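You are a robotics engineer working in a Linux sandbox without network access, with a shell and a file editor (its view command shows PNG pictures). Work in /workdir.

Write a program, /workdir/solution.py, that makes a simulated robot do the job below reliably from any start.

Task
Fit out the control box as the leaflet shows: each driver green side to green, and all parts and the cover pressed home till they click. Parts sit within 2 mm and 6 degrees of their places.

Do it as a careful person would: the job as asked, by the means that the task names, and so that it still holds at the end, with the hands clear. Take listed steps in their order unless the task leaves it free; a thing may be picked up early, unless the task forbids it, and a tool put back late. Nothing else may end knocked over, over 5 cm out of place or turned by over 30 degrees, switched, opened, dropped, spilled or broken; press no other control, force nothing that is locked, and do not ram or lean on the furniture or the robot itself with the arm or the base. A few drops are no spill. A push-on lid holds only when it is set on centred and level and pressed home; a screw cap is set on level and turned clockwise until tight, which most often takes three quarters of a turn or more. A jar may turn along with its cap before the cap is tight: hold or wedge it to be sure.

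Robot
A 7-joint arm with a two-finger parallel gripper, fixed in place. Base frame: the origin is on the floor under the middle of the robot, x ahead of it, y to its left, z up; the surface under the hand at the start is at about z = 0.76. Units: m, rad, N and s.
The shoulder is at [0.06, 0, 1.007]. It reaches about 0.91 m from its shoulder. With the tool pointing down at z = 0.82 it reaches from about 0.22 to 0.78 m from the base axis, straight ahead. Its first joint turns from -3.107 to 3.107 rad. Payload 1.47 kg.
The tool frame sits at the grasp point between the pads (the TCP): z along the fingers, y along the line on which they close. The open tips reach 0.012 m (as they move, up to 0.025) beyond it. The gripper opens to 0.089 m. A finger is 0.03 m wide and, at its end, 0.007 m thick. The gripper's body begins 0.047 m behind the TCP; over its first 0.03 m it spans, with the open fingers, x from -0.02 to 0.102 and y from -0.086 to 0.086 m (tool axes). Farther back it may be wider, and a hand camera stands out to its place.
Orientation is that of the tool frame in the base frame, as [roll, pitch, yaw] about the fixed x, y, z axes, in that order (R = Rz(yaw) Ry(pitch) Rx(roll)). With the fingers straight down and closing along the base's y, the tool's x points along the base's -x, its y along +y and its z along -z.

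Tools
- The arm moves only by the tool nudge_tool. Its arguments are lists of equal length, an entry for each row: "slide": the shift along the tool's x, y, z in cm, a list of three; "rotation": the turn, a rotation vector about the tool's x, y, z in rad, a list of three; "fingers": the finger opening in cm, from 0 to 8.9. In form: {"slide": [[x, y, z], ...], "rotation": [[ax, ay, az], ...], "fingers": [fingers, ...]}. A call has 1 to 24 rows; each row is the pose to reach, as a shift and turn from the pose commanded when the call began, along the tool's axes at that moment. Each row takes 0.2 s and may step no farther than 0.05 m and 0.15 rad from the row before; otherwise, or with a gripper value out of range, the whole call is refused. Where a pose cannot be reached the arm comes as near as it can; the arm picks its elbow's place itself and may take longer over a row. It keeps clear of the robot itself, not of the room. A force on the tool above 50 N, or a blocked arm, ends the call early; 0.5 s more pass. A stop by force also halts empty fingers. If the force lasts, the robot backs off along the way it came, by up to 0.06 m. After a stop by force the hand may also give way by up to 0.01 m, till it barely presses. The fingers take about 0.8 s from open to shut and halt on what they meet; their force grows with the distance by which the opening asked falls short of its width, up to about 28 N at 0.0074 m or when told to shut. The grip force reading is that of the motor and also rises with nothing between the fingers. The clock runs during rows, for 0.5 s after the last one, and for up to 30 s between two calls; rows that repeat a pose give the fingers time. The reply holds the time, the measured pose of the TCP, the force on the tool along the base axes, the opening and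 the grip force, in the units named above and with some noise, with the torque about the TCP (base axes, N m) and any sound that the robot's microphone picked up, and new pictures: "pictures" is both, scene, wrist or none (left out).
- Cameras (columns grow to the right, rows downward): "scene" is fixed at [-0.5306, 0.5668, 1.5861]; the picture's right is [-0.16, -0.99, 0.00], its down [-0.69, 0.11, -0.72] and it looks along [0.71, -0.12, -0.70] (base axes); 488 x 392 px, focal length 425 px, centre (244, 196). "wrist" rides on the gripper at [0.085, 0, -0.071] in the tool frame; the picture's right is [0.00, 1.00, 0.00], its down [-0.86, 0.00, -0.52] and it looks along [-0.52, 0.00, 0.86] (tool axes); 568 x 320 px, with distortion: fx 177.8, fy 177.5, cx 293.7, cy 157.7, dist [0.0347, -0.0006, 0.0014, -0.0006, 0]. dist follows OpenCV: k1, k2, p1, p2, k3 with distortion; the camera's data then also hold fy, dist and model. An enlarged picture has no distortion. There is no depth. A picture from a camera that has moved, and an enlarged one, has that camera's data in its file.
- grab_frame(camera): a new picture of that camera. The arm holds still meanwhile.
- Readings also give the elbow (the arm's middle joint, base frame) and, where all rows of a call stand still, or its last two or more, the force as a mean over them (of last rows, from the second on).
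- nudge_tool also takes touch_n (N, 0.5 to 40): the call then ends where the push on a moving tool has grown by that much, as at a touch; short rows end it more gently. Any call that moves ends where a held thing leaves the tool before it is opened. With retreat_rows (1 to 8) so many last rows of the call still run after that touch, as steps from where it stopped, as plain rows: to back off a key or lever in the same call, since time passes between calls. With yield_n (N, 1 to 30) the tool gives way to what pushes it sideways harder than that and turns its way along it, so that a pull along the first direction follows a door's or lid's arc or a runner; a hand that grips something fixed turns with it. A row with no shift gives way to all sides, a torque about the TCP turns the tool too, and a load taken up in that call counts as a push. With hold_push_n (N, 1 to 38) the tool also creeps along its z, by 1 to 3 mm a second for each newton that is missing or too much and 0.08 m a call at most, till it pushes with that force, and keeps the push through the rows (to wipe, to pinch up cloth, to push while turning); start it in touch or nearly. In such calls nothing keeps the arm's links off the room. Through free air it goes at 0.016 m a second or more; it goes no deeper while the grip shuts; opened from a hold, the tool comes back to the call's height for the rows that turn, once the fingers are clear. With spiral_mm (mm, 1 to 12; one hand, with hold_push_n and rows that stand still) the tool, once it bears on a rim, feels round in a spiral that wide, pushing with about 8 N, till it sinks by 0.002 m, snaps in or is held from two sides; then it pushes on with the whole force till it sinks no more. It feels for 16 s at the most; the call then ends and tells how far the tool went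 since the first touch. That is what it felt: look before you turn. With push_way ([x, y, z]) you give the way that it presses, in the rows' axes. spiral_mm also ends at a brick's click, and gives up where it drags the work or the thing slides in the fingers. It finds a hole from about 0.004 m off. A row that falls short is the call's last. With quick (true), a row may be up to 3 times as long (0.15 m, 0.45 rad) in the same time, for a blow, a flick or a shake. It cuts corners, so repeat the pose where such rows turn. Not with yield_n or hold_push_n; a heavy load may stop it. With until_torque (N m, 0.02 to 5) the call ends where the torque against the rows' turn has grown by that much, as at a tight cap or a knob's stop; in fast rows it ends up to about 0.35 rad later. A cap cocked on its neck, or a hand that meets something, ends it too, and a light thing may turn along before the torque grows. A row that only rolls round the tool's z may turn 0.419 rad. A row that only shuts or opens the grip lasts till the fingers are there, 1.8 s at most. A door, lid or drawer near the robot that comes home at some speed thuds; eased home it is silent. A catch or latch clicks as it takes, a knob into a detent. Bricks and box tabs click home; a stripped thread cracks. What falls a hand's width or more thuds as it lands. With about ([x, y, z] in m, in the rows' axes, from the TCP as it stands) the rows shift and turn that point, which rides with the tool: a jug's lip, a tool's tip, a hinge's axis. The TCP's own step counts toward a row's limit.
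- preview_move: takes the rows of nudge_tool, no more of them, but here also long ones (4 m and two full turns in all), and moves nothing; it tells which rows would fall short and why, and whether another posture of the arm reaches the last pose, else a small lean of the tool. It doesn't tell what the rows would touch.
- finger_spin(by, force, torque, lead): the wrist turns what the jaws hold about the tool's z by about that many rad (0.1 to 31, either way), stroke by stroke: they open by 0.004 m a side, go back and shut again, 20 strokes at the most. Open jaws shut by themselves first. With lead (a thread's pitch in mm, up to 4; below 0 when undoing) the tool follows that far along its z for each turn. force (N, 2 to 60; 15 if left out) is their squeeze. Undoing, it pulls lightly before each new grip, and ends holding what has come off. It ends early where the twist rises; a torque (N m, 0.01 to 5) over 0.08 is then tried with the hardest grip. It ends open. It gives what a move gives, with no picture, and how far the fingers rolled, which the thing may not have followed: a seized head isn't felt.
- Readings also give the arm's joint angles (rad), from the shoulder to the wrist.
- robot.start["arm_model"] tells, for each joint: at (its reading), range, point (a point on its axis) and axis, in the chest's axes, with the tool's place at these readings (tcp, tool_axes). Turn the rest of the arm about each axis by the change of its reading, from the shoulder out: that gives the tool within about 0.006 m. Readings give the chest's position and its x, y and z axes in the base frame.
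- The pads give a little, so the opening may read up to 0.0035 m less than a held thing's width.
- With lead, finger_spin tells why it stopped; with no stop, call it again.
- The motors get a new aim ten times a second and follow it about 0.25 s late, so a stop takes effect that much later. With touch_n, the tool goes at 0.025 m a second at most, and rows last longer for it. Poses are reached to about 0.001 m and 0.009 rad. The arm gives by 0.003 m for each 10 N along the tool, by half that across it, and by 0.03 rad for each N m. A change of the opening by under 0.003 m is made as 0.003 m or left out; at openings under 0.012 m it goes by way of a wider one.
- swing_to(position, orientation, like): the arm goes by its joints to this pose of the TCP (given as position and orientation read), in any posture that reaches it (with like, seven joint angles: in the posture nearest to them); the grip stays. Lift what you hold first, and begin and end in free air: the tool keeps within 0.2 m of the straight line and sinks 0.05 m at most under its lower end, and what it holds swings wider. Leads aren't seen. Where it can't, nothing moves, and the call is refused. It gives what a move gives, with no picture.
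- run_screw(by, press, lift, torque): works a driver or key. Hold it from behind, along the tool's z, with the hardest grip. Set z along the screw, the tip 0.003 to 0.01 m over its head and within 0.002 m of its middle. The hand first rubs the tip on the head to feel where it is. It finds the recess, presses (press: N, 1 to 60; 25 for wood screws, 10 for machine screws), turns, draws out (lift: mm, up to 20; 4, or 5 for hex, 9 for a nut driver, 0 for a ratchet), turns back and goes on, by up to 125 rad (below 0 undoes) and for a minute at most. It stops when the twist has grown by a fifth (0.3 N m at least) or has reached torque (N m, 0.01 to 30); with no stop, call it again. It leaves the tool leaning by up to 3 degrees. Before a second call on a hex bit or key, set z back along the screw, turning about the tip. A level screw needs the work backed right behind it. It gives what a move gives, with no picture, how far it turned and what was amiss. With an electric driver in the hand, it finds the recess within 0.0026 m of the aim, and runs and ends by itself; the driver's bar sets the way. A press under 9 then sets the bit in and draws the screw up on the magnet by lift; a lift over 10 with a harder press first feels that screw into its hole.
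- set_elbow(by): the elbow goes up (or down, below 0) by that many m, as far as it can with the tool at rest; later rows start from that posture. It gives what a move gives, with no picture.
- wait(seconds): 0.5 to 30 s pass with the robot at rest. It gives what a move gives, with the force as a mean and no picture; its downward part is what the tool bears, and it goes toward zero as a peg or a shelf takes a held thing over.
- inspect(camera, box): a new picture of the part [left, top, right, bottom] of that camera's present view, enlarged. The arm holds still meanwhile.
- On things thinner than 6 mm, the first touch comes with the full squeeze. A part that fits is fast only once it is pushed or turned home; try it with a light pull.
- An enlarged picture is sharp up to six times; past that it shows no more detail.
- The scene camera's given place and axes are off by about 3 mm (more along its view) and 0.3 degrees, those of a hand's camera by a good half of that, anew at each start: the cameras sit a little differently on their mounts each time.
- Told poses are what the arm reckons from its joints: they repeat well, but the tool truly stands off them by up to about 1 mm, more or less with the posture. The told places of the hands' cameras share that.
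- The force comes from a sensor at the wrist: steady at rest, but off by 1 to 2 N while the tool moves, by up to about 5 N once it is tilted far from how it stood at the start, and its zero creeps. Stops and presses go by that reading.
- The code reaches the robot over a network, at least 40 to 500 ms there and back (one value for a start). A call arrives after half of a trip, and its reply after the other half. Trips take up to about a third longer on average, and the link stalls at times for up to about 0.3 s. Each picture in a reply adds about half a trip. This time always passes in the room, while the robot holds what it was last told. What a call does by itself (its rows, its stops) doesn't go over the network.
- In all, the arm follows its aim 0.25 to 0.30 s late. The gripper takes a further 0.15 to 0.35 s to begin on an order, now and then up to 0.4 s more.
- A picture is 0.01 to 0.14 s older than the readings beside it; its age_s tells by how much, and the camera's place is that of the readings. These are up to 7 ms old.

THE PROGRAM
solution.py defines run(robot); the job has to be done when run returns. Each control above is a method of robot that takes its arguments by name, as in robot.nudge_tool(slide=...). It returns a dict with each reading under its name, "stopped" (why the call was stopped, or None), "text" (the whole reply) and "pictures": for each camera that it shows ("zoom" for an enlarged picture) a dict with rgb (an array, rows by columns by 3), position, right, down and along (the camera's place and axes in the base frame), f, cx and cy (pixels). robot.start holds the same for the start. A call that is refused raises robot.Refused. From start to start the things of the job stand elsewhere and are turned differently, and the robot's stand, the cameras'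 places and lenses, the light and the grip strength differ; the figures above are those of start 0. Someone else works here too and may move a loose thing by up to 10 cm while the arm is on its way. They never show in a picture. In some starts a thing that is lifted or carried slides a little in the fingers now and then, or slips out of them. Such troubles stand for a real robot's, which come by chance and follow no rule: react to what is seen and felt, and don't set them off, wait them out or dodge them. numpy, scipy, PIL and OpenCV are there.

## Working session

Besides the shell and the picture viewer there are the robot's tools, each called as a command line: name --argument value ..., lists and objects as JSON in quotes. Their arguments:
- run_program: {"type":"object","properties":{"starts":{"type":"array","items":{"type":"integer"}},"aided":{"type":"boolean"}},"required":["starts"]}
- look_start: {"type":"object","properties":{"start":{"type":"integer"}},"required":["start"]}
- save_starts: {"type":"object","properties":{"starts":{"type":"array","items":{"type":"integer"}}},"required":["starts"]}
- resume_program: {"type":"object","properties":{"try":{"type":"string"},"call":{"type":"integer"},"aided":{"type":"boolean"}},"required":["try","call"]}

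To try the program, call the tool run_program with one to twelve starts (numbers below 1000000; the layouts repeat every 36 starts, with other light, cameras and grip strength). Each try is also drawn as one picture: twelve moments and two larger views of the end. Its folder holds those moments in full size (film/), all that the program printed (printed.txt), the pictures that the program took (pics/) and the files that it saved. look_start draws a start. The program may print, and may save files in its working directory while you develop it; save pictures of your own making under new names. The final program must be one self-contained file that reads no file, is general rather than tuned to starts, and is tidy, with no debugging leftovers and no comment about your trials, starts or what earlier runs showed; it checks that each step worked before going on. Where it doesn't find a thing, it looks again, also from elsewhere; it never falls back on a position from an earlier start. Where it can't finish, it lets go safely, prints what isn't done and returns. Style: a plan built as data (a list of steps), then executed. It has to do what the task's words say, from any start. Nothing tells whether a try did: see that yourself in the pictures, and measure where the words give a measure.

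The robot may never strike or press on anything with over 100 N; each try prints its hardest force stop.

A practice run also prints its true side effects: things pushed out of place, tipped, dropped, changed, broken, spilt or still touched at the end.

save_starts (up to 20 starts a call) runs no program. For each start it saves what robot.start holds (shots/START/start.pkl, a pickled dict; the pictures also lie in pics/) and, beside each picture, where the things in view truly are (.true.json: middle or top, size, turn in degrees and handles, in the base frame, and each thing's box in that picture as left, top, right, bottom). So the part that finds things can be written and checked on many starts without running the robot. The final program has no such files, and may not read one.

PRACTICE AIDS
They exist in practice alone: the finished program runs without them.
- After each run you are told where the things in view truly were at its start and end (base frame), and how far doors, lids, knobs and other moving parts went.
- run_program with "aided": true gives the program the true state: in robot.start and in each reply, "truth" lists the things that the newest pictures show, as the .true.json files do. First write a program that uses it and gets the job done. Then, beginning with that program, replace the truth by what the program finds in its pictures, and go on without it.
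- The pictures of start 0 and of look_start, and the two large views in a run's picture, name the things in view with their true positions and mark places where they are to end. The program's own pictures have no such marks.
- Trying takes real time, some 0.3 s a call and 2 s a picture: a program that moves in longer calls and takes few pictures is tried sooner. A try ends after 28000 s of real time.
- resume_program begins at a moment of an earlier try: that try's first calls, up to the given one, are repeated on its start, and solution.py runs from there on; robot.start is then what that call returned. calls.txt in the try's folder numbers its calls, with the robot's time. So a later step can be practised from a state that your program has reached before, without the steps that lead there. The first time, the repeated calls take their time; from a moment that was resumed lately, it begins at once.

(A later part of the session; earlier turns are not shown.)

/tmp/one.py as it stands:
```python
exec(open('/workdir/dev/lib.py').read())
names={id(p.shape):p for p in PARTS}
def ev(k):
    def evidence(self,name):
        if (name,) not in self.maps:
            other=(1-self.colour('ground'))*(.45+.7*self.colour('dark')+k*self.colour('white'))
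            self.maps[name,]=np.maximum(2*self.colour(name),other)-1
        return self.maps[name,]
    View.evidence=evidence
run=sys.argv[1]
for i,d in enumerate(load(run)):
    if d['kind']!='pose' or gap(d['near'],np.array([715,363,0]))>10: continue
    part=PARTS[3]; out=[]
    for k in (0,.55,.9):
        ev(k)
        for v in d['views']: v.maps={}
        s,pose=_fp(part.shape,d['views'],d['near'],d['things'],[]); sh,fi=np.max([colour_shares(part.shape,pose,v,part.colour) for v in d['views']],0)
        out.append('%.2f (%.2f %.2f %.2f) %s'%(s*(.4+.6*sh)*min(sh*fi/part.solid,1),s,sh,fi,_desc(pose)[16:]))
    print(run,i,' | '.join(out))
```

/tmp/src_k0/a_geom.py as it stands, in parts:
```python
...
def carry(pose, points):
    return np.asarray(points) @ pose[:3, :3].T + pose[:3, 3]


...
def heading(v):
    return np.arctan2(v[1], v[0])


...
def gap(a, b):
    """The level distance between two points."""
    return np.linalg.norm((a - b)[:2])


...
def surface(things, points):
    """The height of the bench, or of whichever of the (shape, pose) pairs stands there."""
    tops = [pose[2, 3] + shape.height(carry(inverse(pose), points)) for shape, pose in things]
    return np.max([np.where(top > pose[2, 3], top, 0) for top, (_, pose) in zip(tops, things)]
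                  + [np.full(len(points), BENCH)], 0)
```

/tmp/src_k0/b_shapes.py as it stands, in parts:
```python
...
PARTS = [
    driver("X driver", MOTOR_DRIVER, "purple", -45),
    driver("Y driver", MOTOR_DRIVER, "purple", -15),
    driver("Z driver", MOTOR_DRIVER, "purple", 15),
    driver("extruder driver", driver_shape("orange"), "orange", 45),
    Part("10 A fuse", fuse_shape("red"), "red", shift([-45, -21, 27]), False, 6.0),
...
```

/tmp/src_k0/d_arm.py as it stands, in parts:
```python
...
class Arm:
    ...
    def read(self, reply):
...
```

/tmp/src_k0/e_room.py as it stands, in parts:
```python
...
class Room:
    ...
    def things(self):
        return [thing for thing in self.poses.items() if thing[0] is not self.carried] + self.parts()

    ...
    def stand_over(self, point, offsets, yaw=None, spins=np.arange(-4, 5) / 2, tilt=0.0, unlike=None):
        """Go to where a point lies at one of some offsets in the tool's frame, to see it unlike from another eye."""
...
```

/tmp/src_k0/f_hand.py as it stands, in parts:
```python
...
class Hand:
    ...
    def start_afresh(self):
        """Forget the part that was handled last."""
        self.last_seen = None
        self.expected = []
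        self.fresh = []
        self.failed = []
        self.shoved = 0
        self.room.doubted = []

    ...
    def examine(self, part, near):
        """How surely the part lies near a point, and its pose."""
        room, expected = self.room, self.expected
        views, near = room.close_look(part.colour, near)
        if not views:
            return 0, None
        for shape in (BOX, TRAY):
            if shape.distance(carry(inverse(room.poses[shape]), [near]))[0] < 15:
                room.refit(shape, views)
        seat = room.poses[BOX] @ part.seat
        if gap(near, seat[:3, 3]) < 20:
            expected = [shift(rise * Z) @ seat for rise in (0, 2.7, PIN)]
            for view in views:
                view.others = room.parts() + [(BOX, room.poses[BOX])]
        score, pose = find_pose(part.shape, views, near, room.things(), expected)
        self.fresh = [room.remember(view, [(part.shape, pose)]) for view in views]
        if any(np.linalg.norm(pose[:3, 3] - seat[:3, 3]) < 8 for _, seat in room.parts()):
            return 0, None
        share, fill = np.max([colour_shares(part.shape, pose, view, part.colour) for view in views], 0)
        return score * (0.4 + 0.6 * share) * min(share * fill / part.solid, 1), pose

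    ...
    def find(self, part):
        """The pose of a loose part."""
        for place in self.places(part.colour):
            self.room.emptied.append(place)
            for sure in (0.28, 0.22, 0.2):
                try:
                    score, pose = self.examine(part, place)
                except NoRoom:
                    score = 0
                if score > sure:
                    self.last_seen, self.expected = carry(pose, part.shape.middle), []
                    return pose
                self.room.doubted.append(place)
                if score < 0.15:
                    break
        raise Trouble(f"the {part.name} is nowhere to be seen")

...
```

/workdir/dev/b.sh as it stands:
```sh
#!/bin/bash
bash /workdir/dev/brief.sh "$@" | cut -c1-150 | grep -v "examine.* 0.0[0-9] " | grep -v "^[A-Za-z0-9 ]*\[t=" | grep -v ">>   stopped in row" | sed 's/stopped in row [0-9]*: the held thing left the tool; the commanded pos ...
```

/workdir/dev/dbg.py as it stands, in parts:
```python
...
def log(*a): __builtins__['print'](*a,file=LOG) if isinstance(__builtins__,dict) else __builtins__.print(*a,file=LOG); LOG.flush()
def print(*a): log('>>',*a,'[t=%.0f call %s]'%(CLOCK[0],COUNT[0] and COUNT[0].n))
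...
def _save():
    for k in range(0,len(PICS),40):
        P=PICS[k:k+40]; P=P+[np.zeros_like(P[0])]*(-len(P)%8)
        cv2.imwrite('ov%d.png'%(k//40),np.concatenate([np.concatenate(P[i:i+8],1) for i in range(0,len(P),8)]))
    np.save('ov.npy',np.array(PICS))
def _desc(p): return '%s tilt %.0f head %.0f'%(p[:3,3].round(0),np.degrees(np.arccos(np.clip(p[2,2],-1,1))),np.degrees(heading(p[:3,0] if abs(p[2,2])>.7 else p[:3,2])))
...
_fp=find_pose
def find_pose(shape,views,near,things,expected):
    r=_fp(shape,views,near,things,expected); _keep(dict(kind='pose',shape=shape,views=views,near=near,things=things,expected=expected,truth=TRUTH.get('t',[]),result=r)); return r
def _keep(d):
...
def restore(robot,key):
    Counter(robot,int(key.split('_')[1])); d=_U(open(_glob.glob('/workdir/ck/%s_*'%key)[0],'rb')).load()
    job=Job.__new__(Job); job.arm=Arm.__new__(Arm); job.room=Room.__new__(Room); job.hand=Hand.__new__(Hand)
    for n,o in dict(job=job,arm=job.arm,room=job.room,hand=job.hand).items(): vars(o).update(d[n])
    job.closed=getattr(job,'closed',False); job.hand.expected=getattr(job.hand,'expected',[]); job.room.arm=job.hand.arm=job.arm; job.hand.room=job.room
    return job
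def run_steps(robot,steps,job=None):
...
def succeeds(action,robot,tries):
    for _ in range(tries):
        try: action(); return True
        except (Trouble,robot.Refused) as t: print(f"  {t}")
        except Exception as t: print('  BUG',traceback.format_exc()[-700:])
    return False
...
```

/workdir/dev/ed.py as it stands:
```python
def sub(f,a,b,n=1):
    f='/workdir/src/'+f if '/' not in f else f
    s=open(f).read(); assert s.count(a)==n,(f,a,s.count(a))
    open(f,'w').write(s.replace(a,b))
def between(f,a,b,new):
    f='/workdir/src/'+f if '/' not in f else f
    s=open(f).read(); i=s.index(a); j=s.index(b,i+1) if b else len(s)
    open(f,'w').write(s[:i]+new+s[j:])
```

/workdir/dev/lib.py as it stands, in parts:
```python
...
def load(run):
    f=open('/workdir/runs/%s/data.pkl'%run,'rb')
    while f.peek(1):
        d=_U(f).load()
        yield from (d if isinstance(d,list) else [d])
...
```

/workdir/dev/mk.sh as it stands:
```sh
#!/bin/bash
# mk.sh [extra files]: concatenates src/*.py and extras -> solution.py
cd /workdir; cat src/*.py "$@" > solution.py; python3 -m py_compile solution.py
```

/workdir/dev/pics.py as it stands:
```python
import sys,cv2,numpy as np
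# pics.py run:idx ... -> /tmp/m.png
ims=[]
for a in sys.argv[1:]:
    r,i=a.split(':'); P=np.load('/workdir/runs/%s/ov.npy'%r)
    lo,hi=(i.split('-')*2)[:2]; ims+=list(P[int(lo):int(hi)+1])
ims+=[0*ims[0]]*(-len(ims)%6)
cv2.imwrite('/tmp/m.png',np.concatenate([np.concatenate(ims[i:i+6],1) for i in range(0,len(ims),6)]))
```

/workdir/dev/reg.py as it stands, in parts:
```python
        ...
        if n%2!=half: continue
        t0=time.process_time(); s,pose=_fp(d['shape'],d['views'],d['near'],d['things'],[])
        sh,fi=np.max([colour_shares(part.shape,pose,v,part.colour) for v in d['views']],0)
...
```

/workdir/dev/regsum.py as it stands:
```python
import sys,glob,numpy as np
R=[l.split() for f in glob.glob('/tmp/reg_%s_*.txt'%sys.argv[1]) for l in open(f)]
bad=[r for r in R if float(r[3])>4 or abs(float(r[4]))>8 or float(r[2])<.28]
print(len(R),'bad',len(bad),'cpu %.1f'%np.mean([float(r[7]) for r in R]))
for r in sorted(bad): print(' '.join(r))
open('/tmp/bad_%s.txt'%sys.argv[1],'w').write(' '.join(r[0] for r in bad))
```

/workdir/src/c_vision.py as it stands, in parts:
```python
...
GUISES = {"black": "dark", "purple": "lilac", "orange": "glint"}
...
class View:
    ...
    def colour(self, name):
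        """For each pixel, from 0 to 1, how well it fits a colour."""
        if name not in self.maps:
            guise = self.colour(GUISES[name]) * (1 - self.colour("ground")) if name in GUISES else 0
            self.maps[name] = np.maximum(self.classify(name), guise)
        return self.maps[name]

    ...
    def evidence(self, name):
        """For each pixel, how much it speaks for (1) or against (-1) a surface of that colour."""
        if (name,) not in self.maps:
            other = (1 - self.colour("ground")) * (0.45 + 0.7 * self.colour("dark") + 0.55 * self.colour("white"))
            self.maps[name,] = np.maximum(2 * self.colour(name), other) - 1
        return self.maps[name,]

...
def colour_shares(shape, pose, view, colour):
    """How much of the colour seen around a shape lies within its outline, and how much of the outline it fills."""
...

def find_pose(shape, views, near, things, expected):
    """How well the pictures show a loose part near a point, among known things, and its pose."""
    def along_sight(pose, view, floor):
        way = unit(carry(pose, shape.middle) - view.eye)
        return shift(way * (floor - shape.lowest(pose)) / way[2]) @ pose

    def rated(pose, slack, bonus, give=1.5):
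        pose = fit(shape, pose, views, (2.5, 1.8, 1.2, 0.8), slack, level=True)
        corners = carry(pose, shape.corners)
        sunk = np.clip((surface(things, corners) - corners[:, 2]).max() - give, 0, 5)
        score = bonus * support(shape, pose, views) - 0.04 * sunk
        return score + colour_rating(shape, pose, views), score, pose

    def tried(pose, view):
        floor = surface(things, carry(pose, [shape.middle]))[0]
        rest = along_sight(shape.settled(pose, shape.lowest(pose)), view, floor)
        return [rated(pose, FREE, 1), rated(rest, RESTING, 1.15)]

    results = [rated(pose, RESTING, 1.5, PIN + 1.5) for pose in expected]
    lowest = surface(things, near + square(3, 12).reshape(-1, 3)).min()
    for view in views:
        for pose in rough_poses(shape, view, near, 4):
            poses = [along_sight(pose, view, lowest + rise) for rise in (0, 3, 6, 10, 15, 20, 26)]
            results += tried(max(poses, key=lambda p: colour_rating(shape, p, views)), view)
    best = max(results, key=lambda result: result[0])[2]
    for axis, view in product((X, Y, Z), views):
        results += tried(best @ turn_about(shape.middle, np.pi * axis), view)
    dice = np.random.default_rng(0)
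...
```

```bash
cd /workdir; pkill -f dev/reg.py; export OMP_NUM_THREADS=1 OPENBLAS_NUM_THREADS=1; python3 - <<'EOF'
exec(open('dev/ed.py').read())
sub('src/c_vision.py','''            other = (1 - self.colour("ground")) * (0.45 + 0.7 * self.colour("dark") + 0.55 * self.colour("white"))
''','''            glare = 0.55 * self.colour("white") if name in GUISES else 0
            other = (1 - self.colour("ground")) * (0.45 + 0.7 * self.colour("dark") + glare)
''')
EOF
sed -i 's/for k in (0,.55,.9):/for k in (0,):/; s/^        ev(k)//' /tmp/one.py; python3 /tmp/one.py 045_start23;  python3 dev/reg.py w 0 & python3 dev/reg.py w 1; wait; python3 dev/regsum.py w
```

```text
045_start23 17 0.12 (0.20 0.58 0.25)  tilt 81 head 54
045_start23 25 0.25 (0.27 0.87 0.36)  tilt 102 head 55
045_start23 30 0.30 (0.33 0.87 0.45)  tilt 102 head 55
045_start23 31 0.26 (0.29 0.82 0.36)  tilt 102 head 55
Still running in the background as job /tmp/bash_jobs.1000/6b17ee25861b (pid 7241).
```

```bash
cd /workdir; wc -l /tmp/reg_w_*; bash dev/b.sh 045 2>&1 | awk '/start23/{s=1} /start5|start6/{s=0} !s' | cut -c1-170 | head -70
```

```text
  394 /tmp/reg_w_0.txt
  394 /tmp/reg_w_1.txt
  788 total
#### 045_start56
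    stage [ 630. -400.  760.] head 0.45 edge [544.   0. 760.] cover [ 672. -149.  760.] box [704.  78. 760.] mount [-1.1  1.5  1.7]
    examine [686. 254. 773.] 0.34 [688. 261. 774.] tilt 102 head -117 err 0.8,0 pic 0
    STOP stopped in row 3: the force on the tool passed its limit at 50 N (the  ['heard: snap'] tip [731.  34. 788.] F [-0.34 -1.28 25.31] w 20.5
    >>   out of reach [t=1089 call 591]
    early touch 14.3 [0.4 1.  1.8]
    put_aside
    held 0.46 d [ 1.3 -0.  -1.7] [-0.2  0.1  0.1] tilt 0.4/0 err [-0. -2. -2.] pic 43
    early touch 10.3 [-0.7  0.9 -0.5]
    >> END cpu 104 rss 431 [(-1, -1), (-1, -1), (-1, -1)] [t=1305 call 713]
#### 045_start57
    stage [ 530. -460.  760.] head 0.30 edge [444.   0. 760.] cover [ 585. -306.  760.] box [636. -51. 760.] mount [-0.3 -1.1 -2.8]
    early touch 7.6 [-0.5  0.9  1.2]
    >> END cpu 101 rss 438 [(-1, -1), (-1, -1), (-1, -1)] [t=1307 call 672]
#### 045_start58
    stage [ 530. -480.  760.] head 0.30 edge [444.   0. 760.] cover [ 595. -329.  760.] box [620. -50. 760.] mount [-0.4 -1.7 -4. ]
    examine [634. 140. 773.] 0.27 [625. 142. 777.] tilt 103 head -1 err 3.4,1 pic 7
    STOP DROP [] tip [ 529. -480.  789.] F [-0.23  0.11  0.52] w 0.0
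    STOP DROP [] tip [ 545. -476.  783.] F [-0.07  0.05  0.33] w 0.0
    examine [ 540. -481.  771.] 0.35 [ 542. -479.  766.] tilt 0 head -140 err 0.5,0 pic 13
    STOP stopped in row 3: the force on the tool passed its limit at 50 N (the  ['heard: snap'] tip [595. -35. 788.] F [ 0.14  0.47 20.2 ] w 20.400000
    >>   the fingers caught hold of something else [t=747 call 394]
    STOP DROP [] tip [ 562. -479.  810.] F [-0.36  0.    0.41] w 0.0
    grasp 8.5 tip [696. 196. 761.] z [ 0.  0. -1.] cam -0.2 open 34/24 cov 0.71 strain 0.0 risk 0.0 2.8
    STOP DROP [] tip [ 635. -140.  811.] F [-0.2  0.8  0.4] w 0.0
    examine [665. -81. 787.] 0.28 [655. -84. 789.] tilt 68 head 68 err 3.7,-112 pic 35
    examine [665. -81. 787.] 0.29 [657. -79. 791.] tilt 180 head -22 err 0.9,-0 pic 36
    SHOVE [657. -79. 791.] -> [ 679. -161.  788.] z [ 0.  0. -1.]
    examine [ 756. -468.  768.] 0.14 [ 755. -476.  768.] tilt 54 head 109 err 386.0,-56 pic 42
    ...
    held 0.39 d [-1.1 -0.  -3.8] [-0.1  0.3 -0. ] tilt 0.3/0 err [ 0.  1. -1.] pic 60
    held 0.18 d [-0.1  0.4 -0.4] [-0.4  0.   0.1]  pic 65
    early touch 7.5 [-0.6 -0.4  0.8]
    >> END cpu 168 rss 561 [(-1, -1), (-1, -1), (-1, -1)] [t=1732 call 948]
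#### 045_start59
    stage [ 574. -440.  760.] head 0.30 edge [488.   0. 760.] cover [ 678. -164.  760.] box [661.  28. 760.] mount [ 0.1 -1.2  1.4]
    examine [714. 362. 768.] 0.27 [713. 361. 768.] tilt 102 head 55 err 0.7,0 pic 21
    examine [714. 362. 768.] 0.31 [712. 361. 768.] tilt 102 head 55 err 1.1,0 pic 22
    >>   out of reach [t=1296 call 587]
    early touch 13.4 [-0.5  0.3  0.4]
    put_aside
    held 0.46 d [-1. -0. -2.] [ 0.1 -0.3  0.1] tilt 0.4/0 err [ 0. -2. -1.] pic 44
    early touch 7.9 [-1.2  0.4  0.1]
    >> END cpu 112 rss 433 [(-1, -1), (-1, -1), (-1, -1)] [t=1556 call 709]
#### 045_start60
    stage [ 582. -440.  760.] head 0.30 edge [496.   0. 760.] cover [ 675. -191.  760.] box [622.  71. 760.] mount [-0.8  2.1  1.6]
    STOP DROP [] tip [ 620. -371.  805.] F [-0.2 -0.4 -0.3] w 0.0
    examine [ 608. -290.  768.] 0.34 [ 600. -294.  771.] tilt 95 head 31 err 0.6,0 pic 1
    SHOVE [686. 243. 767.] -> [714. 240. 767.] z [-0.    0.01 -1.  ]
    SHOVE [704. 247. 762.] -> [704. 259. 762.] z [ 0. -0. -1.]
    STOP DROP [] tip [713. 258. 763.] F [-0.65 -0.62  1.  ] w 0.0
    SHOVE [705. 293. 762.] -> [709. 275. 763.] z [ 0.38  0.1  -0.92]
    STOP DROP [] tip [649. -67. 856.] F [-0.1 -0.4 -0.1] w 29.7
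    SHORT 141 0.78 q [ 0.01  0.49 -0.15  1.63  0.08  1.02  0.47] twist -0.53 tip [649. -67. 856.] call 732
    held 0.19 d [0.3 0.  0.6] [ 0.1 -0.1 -0.4]  pic 53
    held 0.17 d [ 0. -0.  0.] [ 0. -0. -0.]  pic 54
    early touch 7.1 [-0.2 -0.5 -0.7]
    >> END cpu 125 rss 439 [(-1, -1), (-1, -1), (-1, -1)] [t=1487 call 770]
```

```bash
cd /workdir; tail -n +5 /tmp/bash_jobs.1000/6b17ee25861b/stdout; echo; grep -B12 -A4 'out of reach' runs/045_start56/log.txt | cut -c1-170; grep -B8 -A4 'out of reach' runs/045_start59/log.txt | cut -c1-170; grep -c 'out of reach' runs/04*/log.txt | grep -v ':0'
```

```text
910 bad 15 cpu 3.0
037_start41/10 purple 0.27 0.7 0 0 0 2.9
037_start41/7 purple 0.27 0.3 0 0 0 3.1
039_start42/24 orange 0.27 0.6 3 102 3 3.7
039_start42/38 yellow 0.45 2.2 -176 180 179 2.0
042_start42/20 purple 0.25 3.3 -0 102 0 3.5
042_start42/27 orange 0.26 1.3 2 102 0 3.9
042_start42/28 orange 0.27 0.7 0 102 0 3.9
042_start43/27 red 0.27 0.5 -0 180 0 2.2
042_start75/12 purple 0.33 4.7 7 84 0 3.0
043_start22/0 purple 0.24 0.3 0 102 0 3.4
043_start24/1 purple 0.27 0.4 1 119 0 3.1
045_start23/25 orange 0.25 2.0 0 102 89 3.7
045_start23/31 orange 0.26 1.8 0 102 0 4.0
045_start58/31 red 0.28 3.7 -112 180 0 2.0
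045_start58/6 purple 0.27 3.4 1 102 0 3.4

   held 0.44 d [-0.1 -0.   0. ] [-0.1  0.3  0.1] tilt 0.3/1 err [-0. -1. -1.] pic 37
   held 0.43 d [-0.  -0.   0.2] [-0.2  0.3  0.1] tilt 0.3/1 err [-0. -0. -0.] pic 38
   rim d [-0.6 -0.   0.6]
   press (True, np.float64(5.0)) z0 796.2 0.0@3 0.4@6 0.9@9 1.8@12 5.0@11 side 1
   press (False, np.float64(0.5)) z0 799.0 0.0@4 0.1@7 0.2@9 0.3@13 0.3@15 0.4@19 0.4@22 0.4@24 0.5@27 0.5@30 0.5@34 side 3
   sits True share 0.87 sup 0.30 [-0.  1. -0.] pic 39
>> fit the bed relay [t=1055 call 577]
== ck 85818_577
  examine [802. 212. 768.] 0.49 [791. 220. 767.] tilt 90 head -40 err 0.8,0 pic 40
   grasp 6.3 tip [804. 210. 771.] z [ 0.52 -0.44 -0.73] cam -0.7 open 32/22 cov 0.40 strain 0.4 risk 0.0 0.0
   gripped w 22.3 held [-15.4   0.   17.2]
   weight -0.19
>>   out of reach [t=1089 call 591]
     early touch 14.3 [0.4 1.  1.8]
   put_aside
== ck 85818_600
  examine [ 635. -396.  768.] 0.62 [ 628. -390.  767.] tilt 90 head -40 err 0.7,0 pic 41
   press (False, np.float64(0.7)) z0 799.1 0.1@4 0.2@7 0.4@9 0.4@13 0.5@16 0.7@18 0.7@22 0.7@25 0.8@29 0.8@32 0.8@35 side 3
   sits True share 0.92 sup 0.29 [-0. -0. -0.] pic 40
>> fit the bed relay [t=1255 call 572]
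== ck 17667_572
  examine [760. 260. 768.] 0.43 [747. 263. 766.] tilt 90 head -16 err 1.9,0 pic 41
   grasp 7.4 tip [763. 259. 771.] z [ 0.66 -0.19 -0.73] cam -0.3 open 33/23 cov 0.32 strain 0.1 risk 0.0 0.0
   gripped w 22.2 held [-15.9  -0.   16.9]
   weight 0.27
>>   out of reach [t=1296 call 587]
     early touch 13.4 [-0.5  0.3  0.4]
   put_aside
== ck 17667_597
  examine [ 577. -438.  768.] 0.60 [ 568. -436.  767.] tilt 90 head -17 err 0.7,0 pic 42
runs/041_start55/log.txt:1
runs/043_start20/log.txt:1
runs/045_start56/log.txt:1
runs/045_start59/log.txt:1
```

```bash
cd /workdir; cat > dev/r.py <<'EOF'
def run(robot): run_steps(robot,[5],restore(robot,'31430_383'))
EOF
bash dev/mk.sh dev/dbg.py dev/r.py; awk 'length>120' src/*.py
```

```text
        self.stand_over(near, [((60, 5, 25)[looks % 3], 0, 100)], heading(near - arm.shoulder) + 1.3 * np.sin(2 * looks))
```

resume_program --try "045_start23" --call 383 --aided true

```text
start 23: the program ran to its end; ended at 1230 s after 157 calls; force stops 0; side effects: none; picture: runs/046_start23/film.png
truly, at the start (base frame, m): control box middle [0.661, 0.028, 0.774], turned -91.0 degrees; motor driver middle [0.712, 0.268, 0.767], turned -12.0 degrees; motor driver middle [0.537, -0.018, 0.767], turned 148.0 degrees; motor driver middle [0.527, 0.241, 0.767], turned 89.0 degrees; ten-amp fuse middle [0.728, 0.161, 0.762], turned -152.0 degrees; twenty-amp fuse middle [0.532, 0.312, 0.762], turned 167.0 degrees; bed relay middle [0.757, 0.261, 0.768], turned 164.0 degrees; fan cover middle [0.679, -0.164, 0.789], turned 1.0 degrees; antistatic holder middle [0.642, 0.24, 0.766], turned -90.0 degrees; flux brush middle [0.765, 0.04, 0.769], turned -90.0 degrees
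truly, at the end (base frame, m): control box middle [0.661, 0.028, 0.774], turned -91.0 degrees; motor driver middle [0.686, 0.043, 0.792], turned -91.0 degrees; motor driver middle [0.687, 0.073, 0.792], turned -91.0 degrees; motor driver middle [0.686, 0.013, 0.792], turned -91.0 degrees; extruder driver middle [0.686, -0.017, 0.792], turned -91.0 degrees; ten-amp fuse middle [0.728, 0.161, 0.762], turned -152.0 degrees; twenty-amp fuse middle [0.532, 0.312, 0.762], turned 167.0 degrees; bed relay middle [0.757, 0.261, 0.768], turned 164.0 degrees; fan cover middle [0.648, -0.103, 0.789], turned 2.0 degrees; flux brush middle [0.765, 0.04, 0.769], turned -90.0 degrees; test cradle clamp middle [0.85, 0.007, 0.847], turned to 105.0 degrees (shut 0.0, open 105.0); test cradle middle [0.855, -0.06, 0.776], turned -90.0 degrees; lithium cell middle [0.798, 0.119, 0.769], turned -85.0 degrees; black banana plug middle [0.893, -0.04, 0.793], turned -90.0 degrees; red banana plug middle [0.893, -0.08, 0.793], turned -90.0 degrees; lithium cell middle [0.861, 0.109, 0.769], turned -85.0 degrees
truly, parts that move: test cradle clamp turns from 0 (shut) to 105 (open) degrees: 105 at the start, 105 to 105 on the way, 105 at the end; bench power supply volts dial turns from 0 (shut) to 270 (open) degrees: 0 at the start, 0 to 0 on the way, 0 at the end; heat gun trigger slides from 0 (shut) to 8 (open) mm: -0 at the start, -0 to -0 on the way, -0 at the end; soldering station heat dial turns from 0 (shut) to 180 (open) degrees: 0 at the start, 0 to 0 on the way, 0 at the end; soldering station power switch turns from -12 (shut) to 12 (open) degrees: -12 at the start, -12 to -12 on the way, -12 at the end
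```

```bash
cd /workdir; cut -c1-160 runs/046_start23/log.txt | head -40; python3 dev/pics.py 046_start23:0-15
```

```text
>> fit the extruder driver [t=0 call 383]
== ck 94137_383
  examine [712. 360. 768.] 0.25 [712. 360. 768.] tilt 102 head 55 err 2.1,0 pic 0
  examine [712. 360. 768.] 0.15 [712. 358. 770.] tilt 94 head 44 err 4.5,-8 pic 1
  examine [712. 360. 768.] 0.13 [715. 364. 766.] tilt 17 head 57 err 6.6,-85 pic 2
  examine [715. 361. 768.] 0.16 [714. 357. 770.] tilt 95 head 51 err 5.2,-7 pic 3
     SHORT 4 0.01 q [ 0.42  0.61  0.09  1.64 -0.08  0.45 -1.74] twist 1.80 tip [685. 338. 849.] call 417
  examine [715. 361. 768.] 0.23 [711. 360. 768.] tilt 102 head 55 err 2.4,0 pic 4
   grasp 2.9 tip [717. 368. 766.] z [ 0.17  0.24 -0.96] cam -2.2 open 30/20 cov 0.79 strain 1.0 risk 0.0 0.0
   gripped w 20.3 held [ 9.3 -0.  19.2]
   weight 0.50
  examine [ 573. -442.  767.] 0.64 [ 578. -440.  768.] tilt 102 head -163 err 1.3,0 pic 5
   gripped w 20.3 held [-6.1  0.  26.1]
  examine [ 589. -441.  771.] 0.63 [ 589. -440.  765.] tilt 0 head 62 err 1.4,0 pic 6
   grasp -2.8 tip [ 589. -440.  766.] z [-0.  0. -1.] cam -2.1 open 30/20 cov 0.90 strain 0.1 risk 0.0 0.0
   gripped w 20.3 held [ 0.1 -0.  24.8]
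   weight 0.49
>>   the fingers don't hold it as they should [t=1097 call 473]
     early touch 13.4 [0.1 0.7 0.7]
   put_aside
== ck 94137_481
  examine [ 588. -440.  771.] 0.46 [ 585. -442.  765.] tilt 0 head -90 err 1.5,0 pic 7
   grasp -2.8 tip [ 585. -442.  766.] z [ 0. -0. -1.] cam 1.6 open 30/20 cov 0.90 strain 0.4 risk 0.0 0.0
   gripped w 20.3 held [-0.1 -0.  25.1]
   weight -0.08
   held 0.45 d [ 0.3 -0.  -0.2] [-0.4  0.4 -0.3] tilt 0.6/0 err [-1. -1. -0.] pic 8
   box True 0.50 d [-0.2 -0.2  0.2] [-0.  -0.   0.1]
   box True 0.49 d [ 0.   0.1 -0. ] [-0. -0. -0.]
   held 0.44 d [ 0.3  0.1 -0.3] [ 0.1  0.1 -0. ] tilt 0.1/0 err [-0. -1. -1.] pic 9
   held 0.41 d [ 0.2 -0.  -0.2] [-0.   0.1 -0. ] tilt 0.3/0 err [-1. -1. -0.] pic 10
   rim d [-0.3  0.1  0.5]
   press (True, np.float64(6.3)) z0 793.5 0.2@4 0.7@6 1.1@8 1.4@11 1.7@13 2.3@16 2.4@18 2.7@22 6.5@18 side 4
   press (False, np.float64(0.6)) z0 802.4 0.1@4 0.2@7 0.2@10 0.3@13 0.3@15 0.4@18 0.4@21 0.5@24 0.5@27 0.5@29 0.7@33 0.7@35 side 3
   sits True share 0.90 sup 0.37 [ 1.  1. -1.] pic 11
>> END cpu 42 rss 397 [(-1, -1), (-1, -1), (-1, -1)] [t=1229 call 540]
```

View /tmp/m.png

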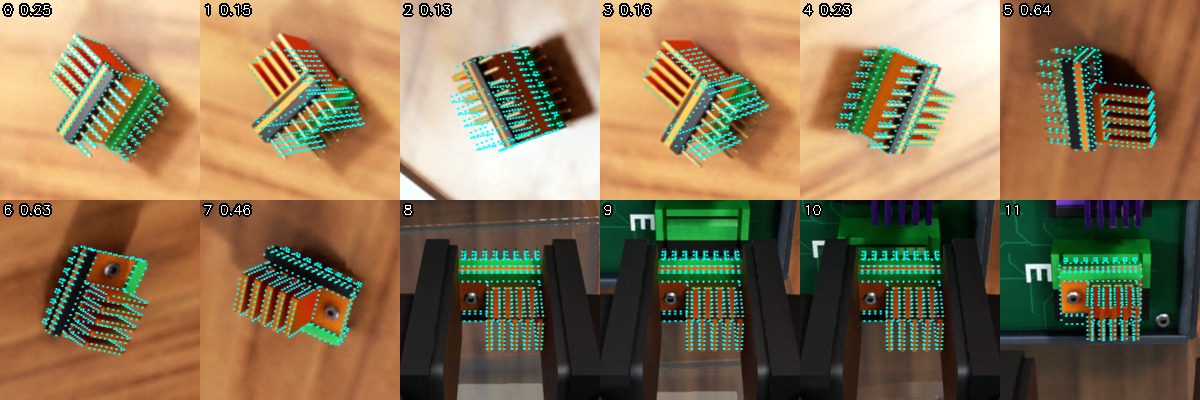

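```bash
cd /workdir; grep -nE '^ *(46[4-9]|47[0-6])\b' runs/046_start23/calls.txt | cut -c1-260; head -3 runs/046_start23/calls.txt | cut -c1-200; grep -c "don't hold" runs/04*/log.txt | grep -v ':0'
```

```text
464:464 1064.3 s inspect
465:465 1073.4 s nudge_tool
466:466 1076.2 s nudge_tool
467:467 1078.0 s nudge_tool
468:468 1082.1 s nudge_tool
469:469 1084.2 s nudge_tool
470:470 1085.8 s nudge_tool
471:471 1087.5 s nudge_tool
472:472 1092.6 s nudge_tool
473:473 1097.0 s nudge_tool
474:474 1098.7 s nudge_tool
475:475 1100.4 s nudge_tool
476:476 1102.1 s nudge_tool
1 2.6 s nudge_tool
2 4.1 s nudge_tool
3 9.0 s nudge_tool
runs/041_start44/log.txt:1
runs/041_start50/log.txt:1
runs/041_start53/log.txt:1
runs/042_start47/log.txt:1
runs/043_start21/log.txt:1
runs/043_start23/log.txt:3
runs/046_start23/log.txt:1
```

```bash
cd /workdir; for r in 041_start44 041_start50 041_start53 042_start47 043_start21 043_start23; do echo "## $r"; grep -B4 -A5 "don't hold" runs/$r/log.txt | cut -c1-140; done | head -120
```

```text
## 041_start44
>> fit the extruder driver [t=548 call 309]
== ck 73733_309
  examine [766. -20. 768.] 0.58 [760.  -9. 769.] tilt 102 head -27 err 0.7,0 pic 21
   grasp 2.3 tip [758.  -8. 763.] z [ 0.13 -0.07 -0.99] cam -0.5 open 30/20 cov 0.75 strain 0.0 risk 0.0 0.0
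>>   the fingers don't hold it as they should [t=570 call 320]
== ck 73733_322
  examine [765. -12. 767.] 0.00   pic 21
  examine [706.  41. 768.] 0.47 [699.  49. 768.] tilt 102 head -27 err 0.5,0 pic 22
   grasp 1.4 tip [705.  46. 761.] z [ 0.  0. -1.] cam -0.5 open 30/20 cov 0.91 strain 0.0 risk 0.5 0.0
   gripped w 20.5 held [-7.3  0.  17.7]
## 041_start50
>> fit the Y driver [t=211 call 120]
== ck 27430_120
  examine [532. 126. 768.] 0.51 [538. 134. 768.] tilt 102 head -138 err 0.3,0 pic 7
   grasp 0.6 tip [536. 132. 761.] z [ 0.  0. -1.] cam 0.7 open 30/20 cov 0.90 strain 0.0 risk 0.0 0.0
>>   the fingers don't hold it as they should [t=235 call 131]
== ck 27430_133
  examine [534. 130. 767.] 0.39 [544.  91. 768.] tilt 102 head -141 err 1.0,0 pic 8
   grasp 1.8 tip [543.  89. 761.] z [ 0.  0. -1.] cam 0.7 open 30/20 cov 0.88 strain 0.0 risk 1.0 0.0
   gripped w 20.4 held [ 2.3  0.  17.8]
   weight 0.25
## 041_start53
>> fit the 20 A fuse [t=1123 call 612]
== ck 83081_612
  examine [728. 138. 768.] 0.64 [722. 141. 762.] tilt 86 head -29 err 0.7,-1 pic 42
   grasp 1.7 tip [728. 138. 761.] z [ 0.  0. -1.] cam -0.5 open 29/19 cov 0.72 strain 0.0 risk 0.0 0.0
>>   the fingers don't hold it as they should [t=1150 call 624]
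== ck 83081_626
  examine [725. 140. 762.] 0.00   pic 42
  examine [738.  53. 768.] 0.60 [734.  54. 761.] tilt 86 head -29 err 0.4,-1 pic 43
   grasp 2.3 tip [739.  51. 761.] z [ 0.  0. -1.] cam -0.5 open 29/19 cov 0.65 strain 0.0 risk 0.1 0.0
   gripped w 19.2 held [-6.4  0.  23.5]
## 042_start47
  examine [ 540. -420.  771.] 0.52 [ 541. -419.  765.] tilt 0 head 40 err 0.8,0 pic 10
   grasp -1.0 tip [ 541. -419.  766.] z [ 0. -0. -1.] cam 0.7 open 30/20 cov 0.90 strain 0.2 risk 0.0 0.0
   gripped w 20.4 held [ 0.1 -0.  24.6]
   weight 0.30
>>   the fingers don't hold it as they should [t=386 call 198]
     early touch 14.3 [ 0.3 -0.3  0.3]
   put_aside
== ck 19034_206
  examine [ 541. -420.  771.] 0.47 [ 541. -423.  765.] tilt 0 head -3 err 1.1,0 pic 11
   grasp -1.0 tip [ 541. -423.  766.] z [-0.  0. -1.] cam -0.1 open 30/20 cov 0.90 strain 0.0 risk 0.0 0.0
## 043_start21
>> fit the 10 A fuse [t=883 call 416]
== ck 26408_416
  examine [514.  48. 768.] 0.42 [506.  52. 762.] tilt 86 head -53 err 1.1,-1 pic 28
   grasp 1.8 tip [509.  47. 761.] z [ 0.  0. -1.] cam -0.9 open 29/19 cov 0.73 strain 0.1 risk 0.2 0.0
>>   the fingers don't hold it as they should [t=912 call 428]
== ck 26408_430
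  examine [508.  49. 762.] 0.00   pic 28
  examine [513. -38. 768.] 0.49 [506. -33. 762.] tilt 86 head -54 err 0.7,-1 pic 29
   grasp 1.9 tip [510. -38. 761.] z [ 0.  0. -1.] cam -0.9 open 29/19 cov 0.71 strain 0.1 risk 0.1 0.0
   gripped w 19.2 held [-6.1 -0.  24.3]
## 043_start23
  examine [ 588. -360.  771.] 0.48 [ 589. -359.  765.] tilt 0 head -154 err 0.6,0 pic 11
   grasp -0.8 tip [ 589. -359.  766.] z [ 0. -0. -1.] cam -2.7 open 30/20 cov 0.90 strain 0.4 risk 0.0 0.0
   gripped w 20.3 held [ 0.7  0.  24.9]
   weight 0.21
>>   the fingers don't hold it as they should [t=528 call 232]
     early touch 14.5 [0.2 0.6 0.3]
   put_aside
== ck 55058_240
  examine [ 588. -361.  771.] 0.37 [ 585. -361.  765.] tilt 0 head -91 err 1.2,0 pic 12
   grasp -0.8 tip [ 585. -361.  766.] z [-0.  0. -1.] cam -1.6 open 30/20 cov 0.90 strain 0.1 risk 0.0 0.0
--
== ck 55058_303
  examine [ 621. -362.  767.] 0.00   pic 17
  examine [ 678. -381.  768.] 0.37 [ 686. -377.  771.] tilt 95 head -145 err 1.5,0 pic 18
   grasp 2.5 tip [ 684. -379.  764.] z [ 0.12  0.09 -0.99] cam 0.6 open 25/15 cov 0.83 strain 2.2 risk 0.0 0.0
>>   the fingers don't hold it as they should [t=732 call 321]
== ck 55058_323
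  examine [ 682. -381.  770.] 0.41 [ 652. -319.  770.] tilt 95 head -141 err 1.0,0 pic 19
   grasp 2.0 tip [ 650. -320.  762.] z [ 0.  0. -1.] cam -2.5 open 25/15 cov 0.88 strain 0.3 risk 0.3 0.0
   gripped w 15.2 held [-1.8  0.  15.8]
   weight 0.32
--
   gripped w 15.6 held [-3.8 -0.  26.6]
  examine [ 588. -360.  771.] 0.49 [ 588. -360.  765.] tilt 0 head 118 err 0.6,0 pic 21
   grasp -0.8 tip [ 588. -360.  766.] z [ 0.  0. -1.] cam -1.1 open 30/20 cov 0.90 strain 0.0 risk 0.0 0.0
   gripped w 20.3 held [-0.3  0.  24.7]
>>   the fingers don't hold it as they should [t=866 call 374]
     early touch 21.6 [0.6 0.8 0.7]
   put_aside
== ck 55058_381
  examine [ 588. -360.  771.] 0.52 [ 585. -343.  768.] tilt 102 head 119 err 1.0,0 pic 22
   grasp 2.8 tip [ 584. -341.  761.] z [ 0.  0. -1.] cam -1.1 open 30/20 cov 0.89 strain 0.0 risk 2.1 0.0
```

```bash
cd /workdir; cat > solution.py <<'EOF'
def run(robot):
    print(robot.start["text"][:900])
    for k in range(3):
        r = robot.nudge_tool(slide=[[0,0,0]]*2, rotation=[[0,0,0]]*2, fingers=[0,0]); print(r["gripper_width"], r["grip_force"])
    robot.inspect(camera="wrist", box=[220,130,370,260])
EOF
```

```text
(no output)
```

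resume_program --try "046_start23" --call 473

```text
start 23: the program ran to its end; ended at 1102 s after 4 calls; force stops 0; side effects: cb e is still touched; picture: runs/047_start23/film.png
truly, at the start (base frame, m): control box middle [0.661, 0.028, 0.774], turned -91.0 degrees; motor driver middle [0.712, 0.268, 0.767], turned -12.0 degrees; motor driver middle [0.537, -0.018, 0.767], turned 148.0 degrees; motor driver middle [0.527, 0.241, 0.767], turned 89.0 degrees; ten-amp fuse middle [0.728, 0.161, 0.762], turned -152.0 degrees; twenty-amp fuse middle [0.532, 0.312, 0.762], turned 167.0 degrees; bed relay middle [0.757, 0.261, 0.768], turned 164.0 degrees; fan cover middle [0.679, -0.164, 0.789], turned 1.0 degrees; antistatic holder middle [0.642, 0.24, 0.766], turned -90.0 degrees; flux brush middle [0.765, 0.04, 0.769], turned -90.0 degrees
truly, at the end (base frame, m): control box middle [0.661, 0.028, 0.774], turned -91.0 degrees; motor driver middle [0.686, 0.043, 0.792], turned -91.0 degrees; motor driver middle [0.687, 0.073, 0.792], turned -91.0 degrees; motor driver middle [0.686, 0.013, 0.792], turned -91.0 degrees; extruder driver middle [0.682, -0.047, 0.829], turned -91.0 degrees; ten-amp fuse middle [0.728, 0.161, 0.762], turned -152.0 degrees; twenty-amp fuse middle [0.532, 0.312, 0.762], turned 167.0 degrees; bed relay middle [0.757, 0.261, 0.768], turned 164.0 degrees; fan cover middle [0.647, -0.105, 0.789], turned 2.0 degrees; flux brush middle [0.765, 0.04, 0.769], turned -90.0 degrees; test cradle clamp middle [0.85, 0.007, 0.847], turned to 105.0 degrees (shut 0.0, open 105.0); test cradle middle [0.855, -0.06, 0.776], turned -90.0 degrees; sensor board middle [0.785, -0.21, 0.764], turned -85.0 degrees; black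 banana plug middle [0.893, -0.04, 0.793], turned -90.0 degrees; lithium cell middle [0.798, 0.119, 0.769], turned -85.0 degrees; red banana plug middle [0.893, -0.08, 0.793], turned -90.0 degrees
truly, parts that move: test cradle clamp turns from 0 (shut) to 105 (open) degrees: 105 at the start, 105 to 105 on the way, 105 at the end; reflow hot plate start button slides from 0 (shut) to 3 (open) mm: -0 at the start, -0 to -0 on the way, -0 at the end
clock: 1096.8
position: [0.6848, -0.0482, 0.8518]
orientation: [-3.14, 0.009, 1.564]
contact_force: [0.2, 1.0, -0.1]
mean force: [0.08, 1.09, -0.03]
moment: [-0.17, 0.01, 0.03]
gripper_width: 0.012
grip_force: 28.4
joint angles: [-0.072, 0.644, -0.003, 1.471, -0.009, 1.028, -1.634]
elbow: [0.277, -0.0158, 1.2099]
joints allow a turn about the tool's z of: [5.061, -1.571]
chest position: [0.0001, 0.0, 1.007]
chest axes: [[1.0, 0.0, 0.0], [0.0, 1.0, 0.0], [0.0, 0.0, 1.0]]
0.012 27.7
0.012 27.7
0.012 27.9
```

```bash
cd /workdir; python3 - <<'EOF'
exec(open('dev/ed.py').read())
sub('src/c_vision.py','''def find_pose(shape, views, near, things, expected):
    """How well the pictures show a loose part near a point, among known things, and its pose."""
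''','''def find_pose(shape, views, near, things, expected, guesses):
    """How well the pictures show a loose part near a point, among known things, and its pose.

    Poses in which it is expected are favoured; guesses from earlier pictures are only tried as well.
    """
''')
sub('src/c_vision.py','''    lowest = surface(things, near + square''','''    for pose in guesses:
        results += tried(pose, views[0])
    lowest = surface(things, near + square''')
sub('src/f_hand.py','''        score, pose = find_pose(part.shape, views, near, room.things(), expected)
''','''        guesses = [pose for pose in self.guesses if gap(carry(pose, part.shape.middle), near) < 12]
        score, pose = find_pose(part.shape, views, near, room.things(), expected, guesses[-6:])
        self.guesses.append(pose)
''')
sub('src/f_hand.py','''        self.expected = []
        self.fresh''','''        self.expected = []
        self.guesses = []
        self.fresh''')
sub('src/f_hand.py','self.last_seen, self.expected = carry(pose, part.shape.middle), []','self.last_seen, self.expected, self.guesses = carry(pose, part.shape.middle), [], []')
sub('src/e_room.py','''        self.stand_over(near, [((60, 5, 25)[looks % 3], 0, 100)], heading(near - arm.shoulder) + 1.3 * np.sin(2 * looks))
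''','''        yaw = heading(near - arm.shoulder) + 1.3 * np.sin(2 * looks)
        self.stand_over(near, [((60, 5, 25)[looks % 3], 0, 100)], yaw)
''')
sub('dev/dbg.py','''def find_pose(shape,views,near,things,expected):
    r=_fp(shape,views,near,things,expected);''','''def find_pose(shape,views,near,things,expected,guesses):
    r=_fp(shape,views,near,things,expected,guesses);''')
sub('dev/dbg.py',"job.hand.expected=getattr(job.hand,'expected',[]);","job.hand.expected=getattr(job.hand,'expected',[]); job.hand.guesses=getattr(job.hand,'guesses',[]);")
EOF
sed -i "s/d\['things'\],\[\])/d['things'],[],[])/" dev/reg.py dev/rego.py
cat > /tmp/g.py <<'EOF'
exec(open('/workdir/dev/lib.py').read())
part=PARTS[3]; G=[]
for i,d in enumerate(load('046_start23')):
    if d['kind']!='pose' or gap(d['near'],np.array([715,363,0]))>10: continue
    s,pose=_fp(part.shape,d['views'],d['near'],d['things'],[],G); sh,fi=np.max([colour_shares(part.shape,pose,v,part.colour) for v in d['views']],0); G.append(pose)
    print(i,'%.2f (%.2f %.2f %.2f) %s'%(s*(.4+.6*sh)*min(sh*fi/part.solid,1),s,sh,fi,_desc(pose)))
EOF
python3 /tmp/g.py
```

```text
0 0.25 (0.28 0.81 0.35) [712. 360. 768.] tilt 102 head 55
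1 0.26 (0.29 0.84 0.34) [712. 360. 768.] tilt 102 head 55
2 0.26 (0.31 0.76 0.37) [712. 359. 768.] tilt 102 head 55
3 0.24 (0.26 0.85 0.39) [712. 360. 768.] tilt 102 head 55
4 0.23 (0.26 0.83 0.37) [711. 360. 768.] tilt 102 head 55
```

```bash
cd /workdir; cat > dev/see.py <<'EOF'
def run(robot):
    job=run_steps(robot,[0]); room,hand=job.room,job.hand
    try:
        for part in PARTS:
            log('>>',part.name); succeeds(lambda: hand.find(part),robot,1); hand.start_afresh()
    finally: _save()
EOF
bash dev/mk.sh dev/dbg.py dev/see.py
```

```text
(no output)
```

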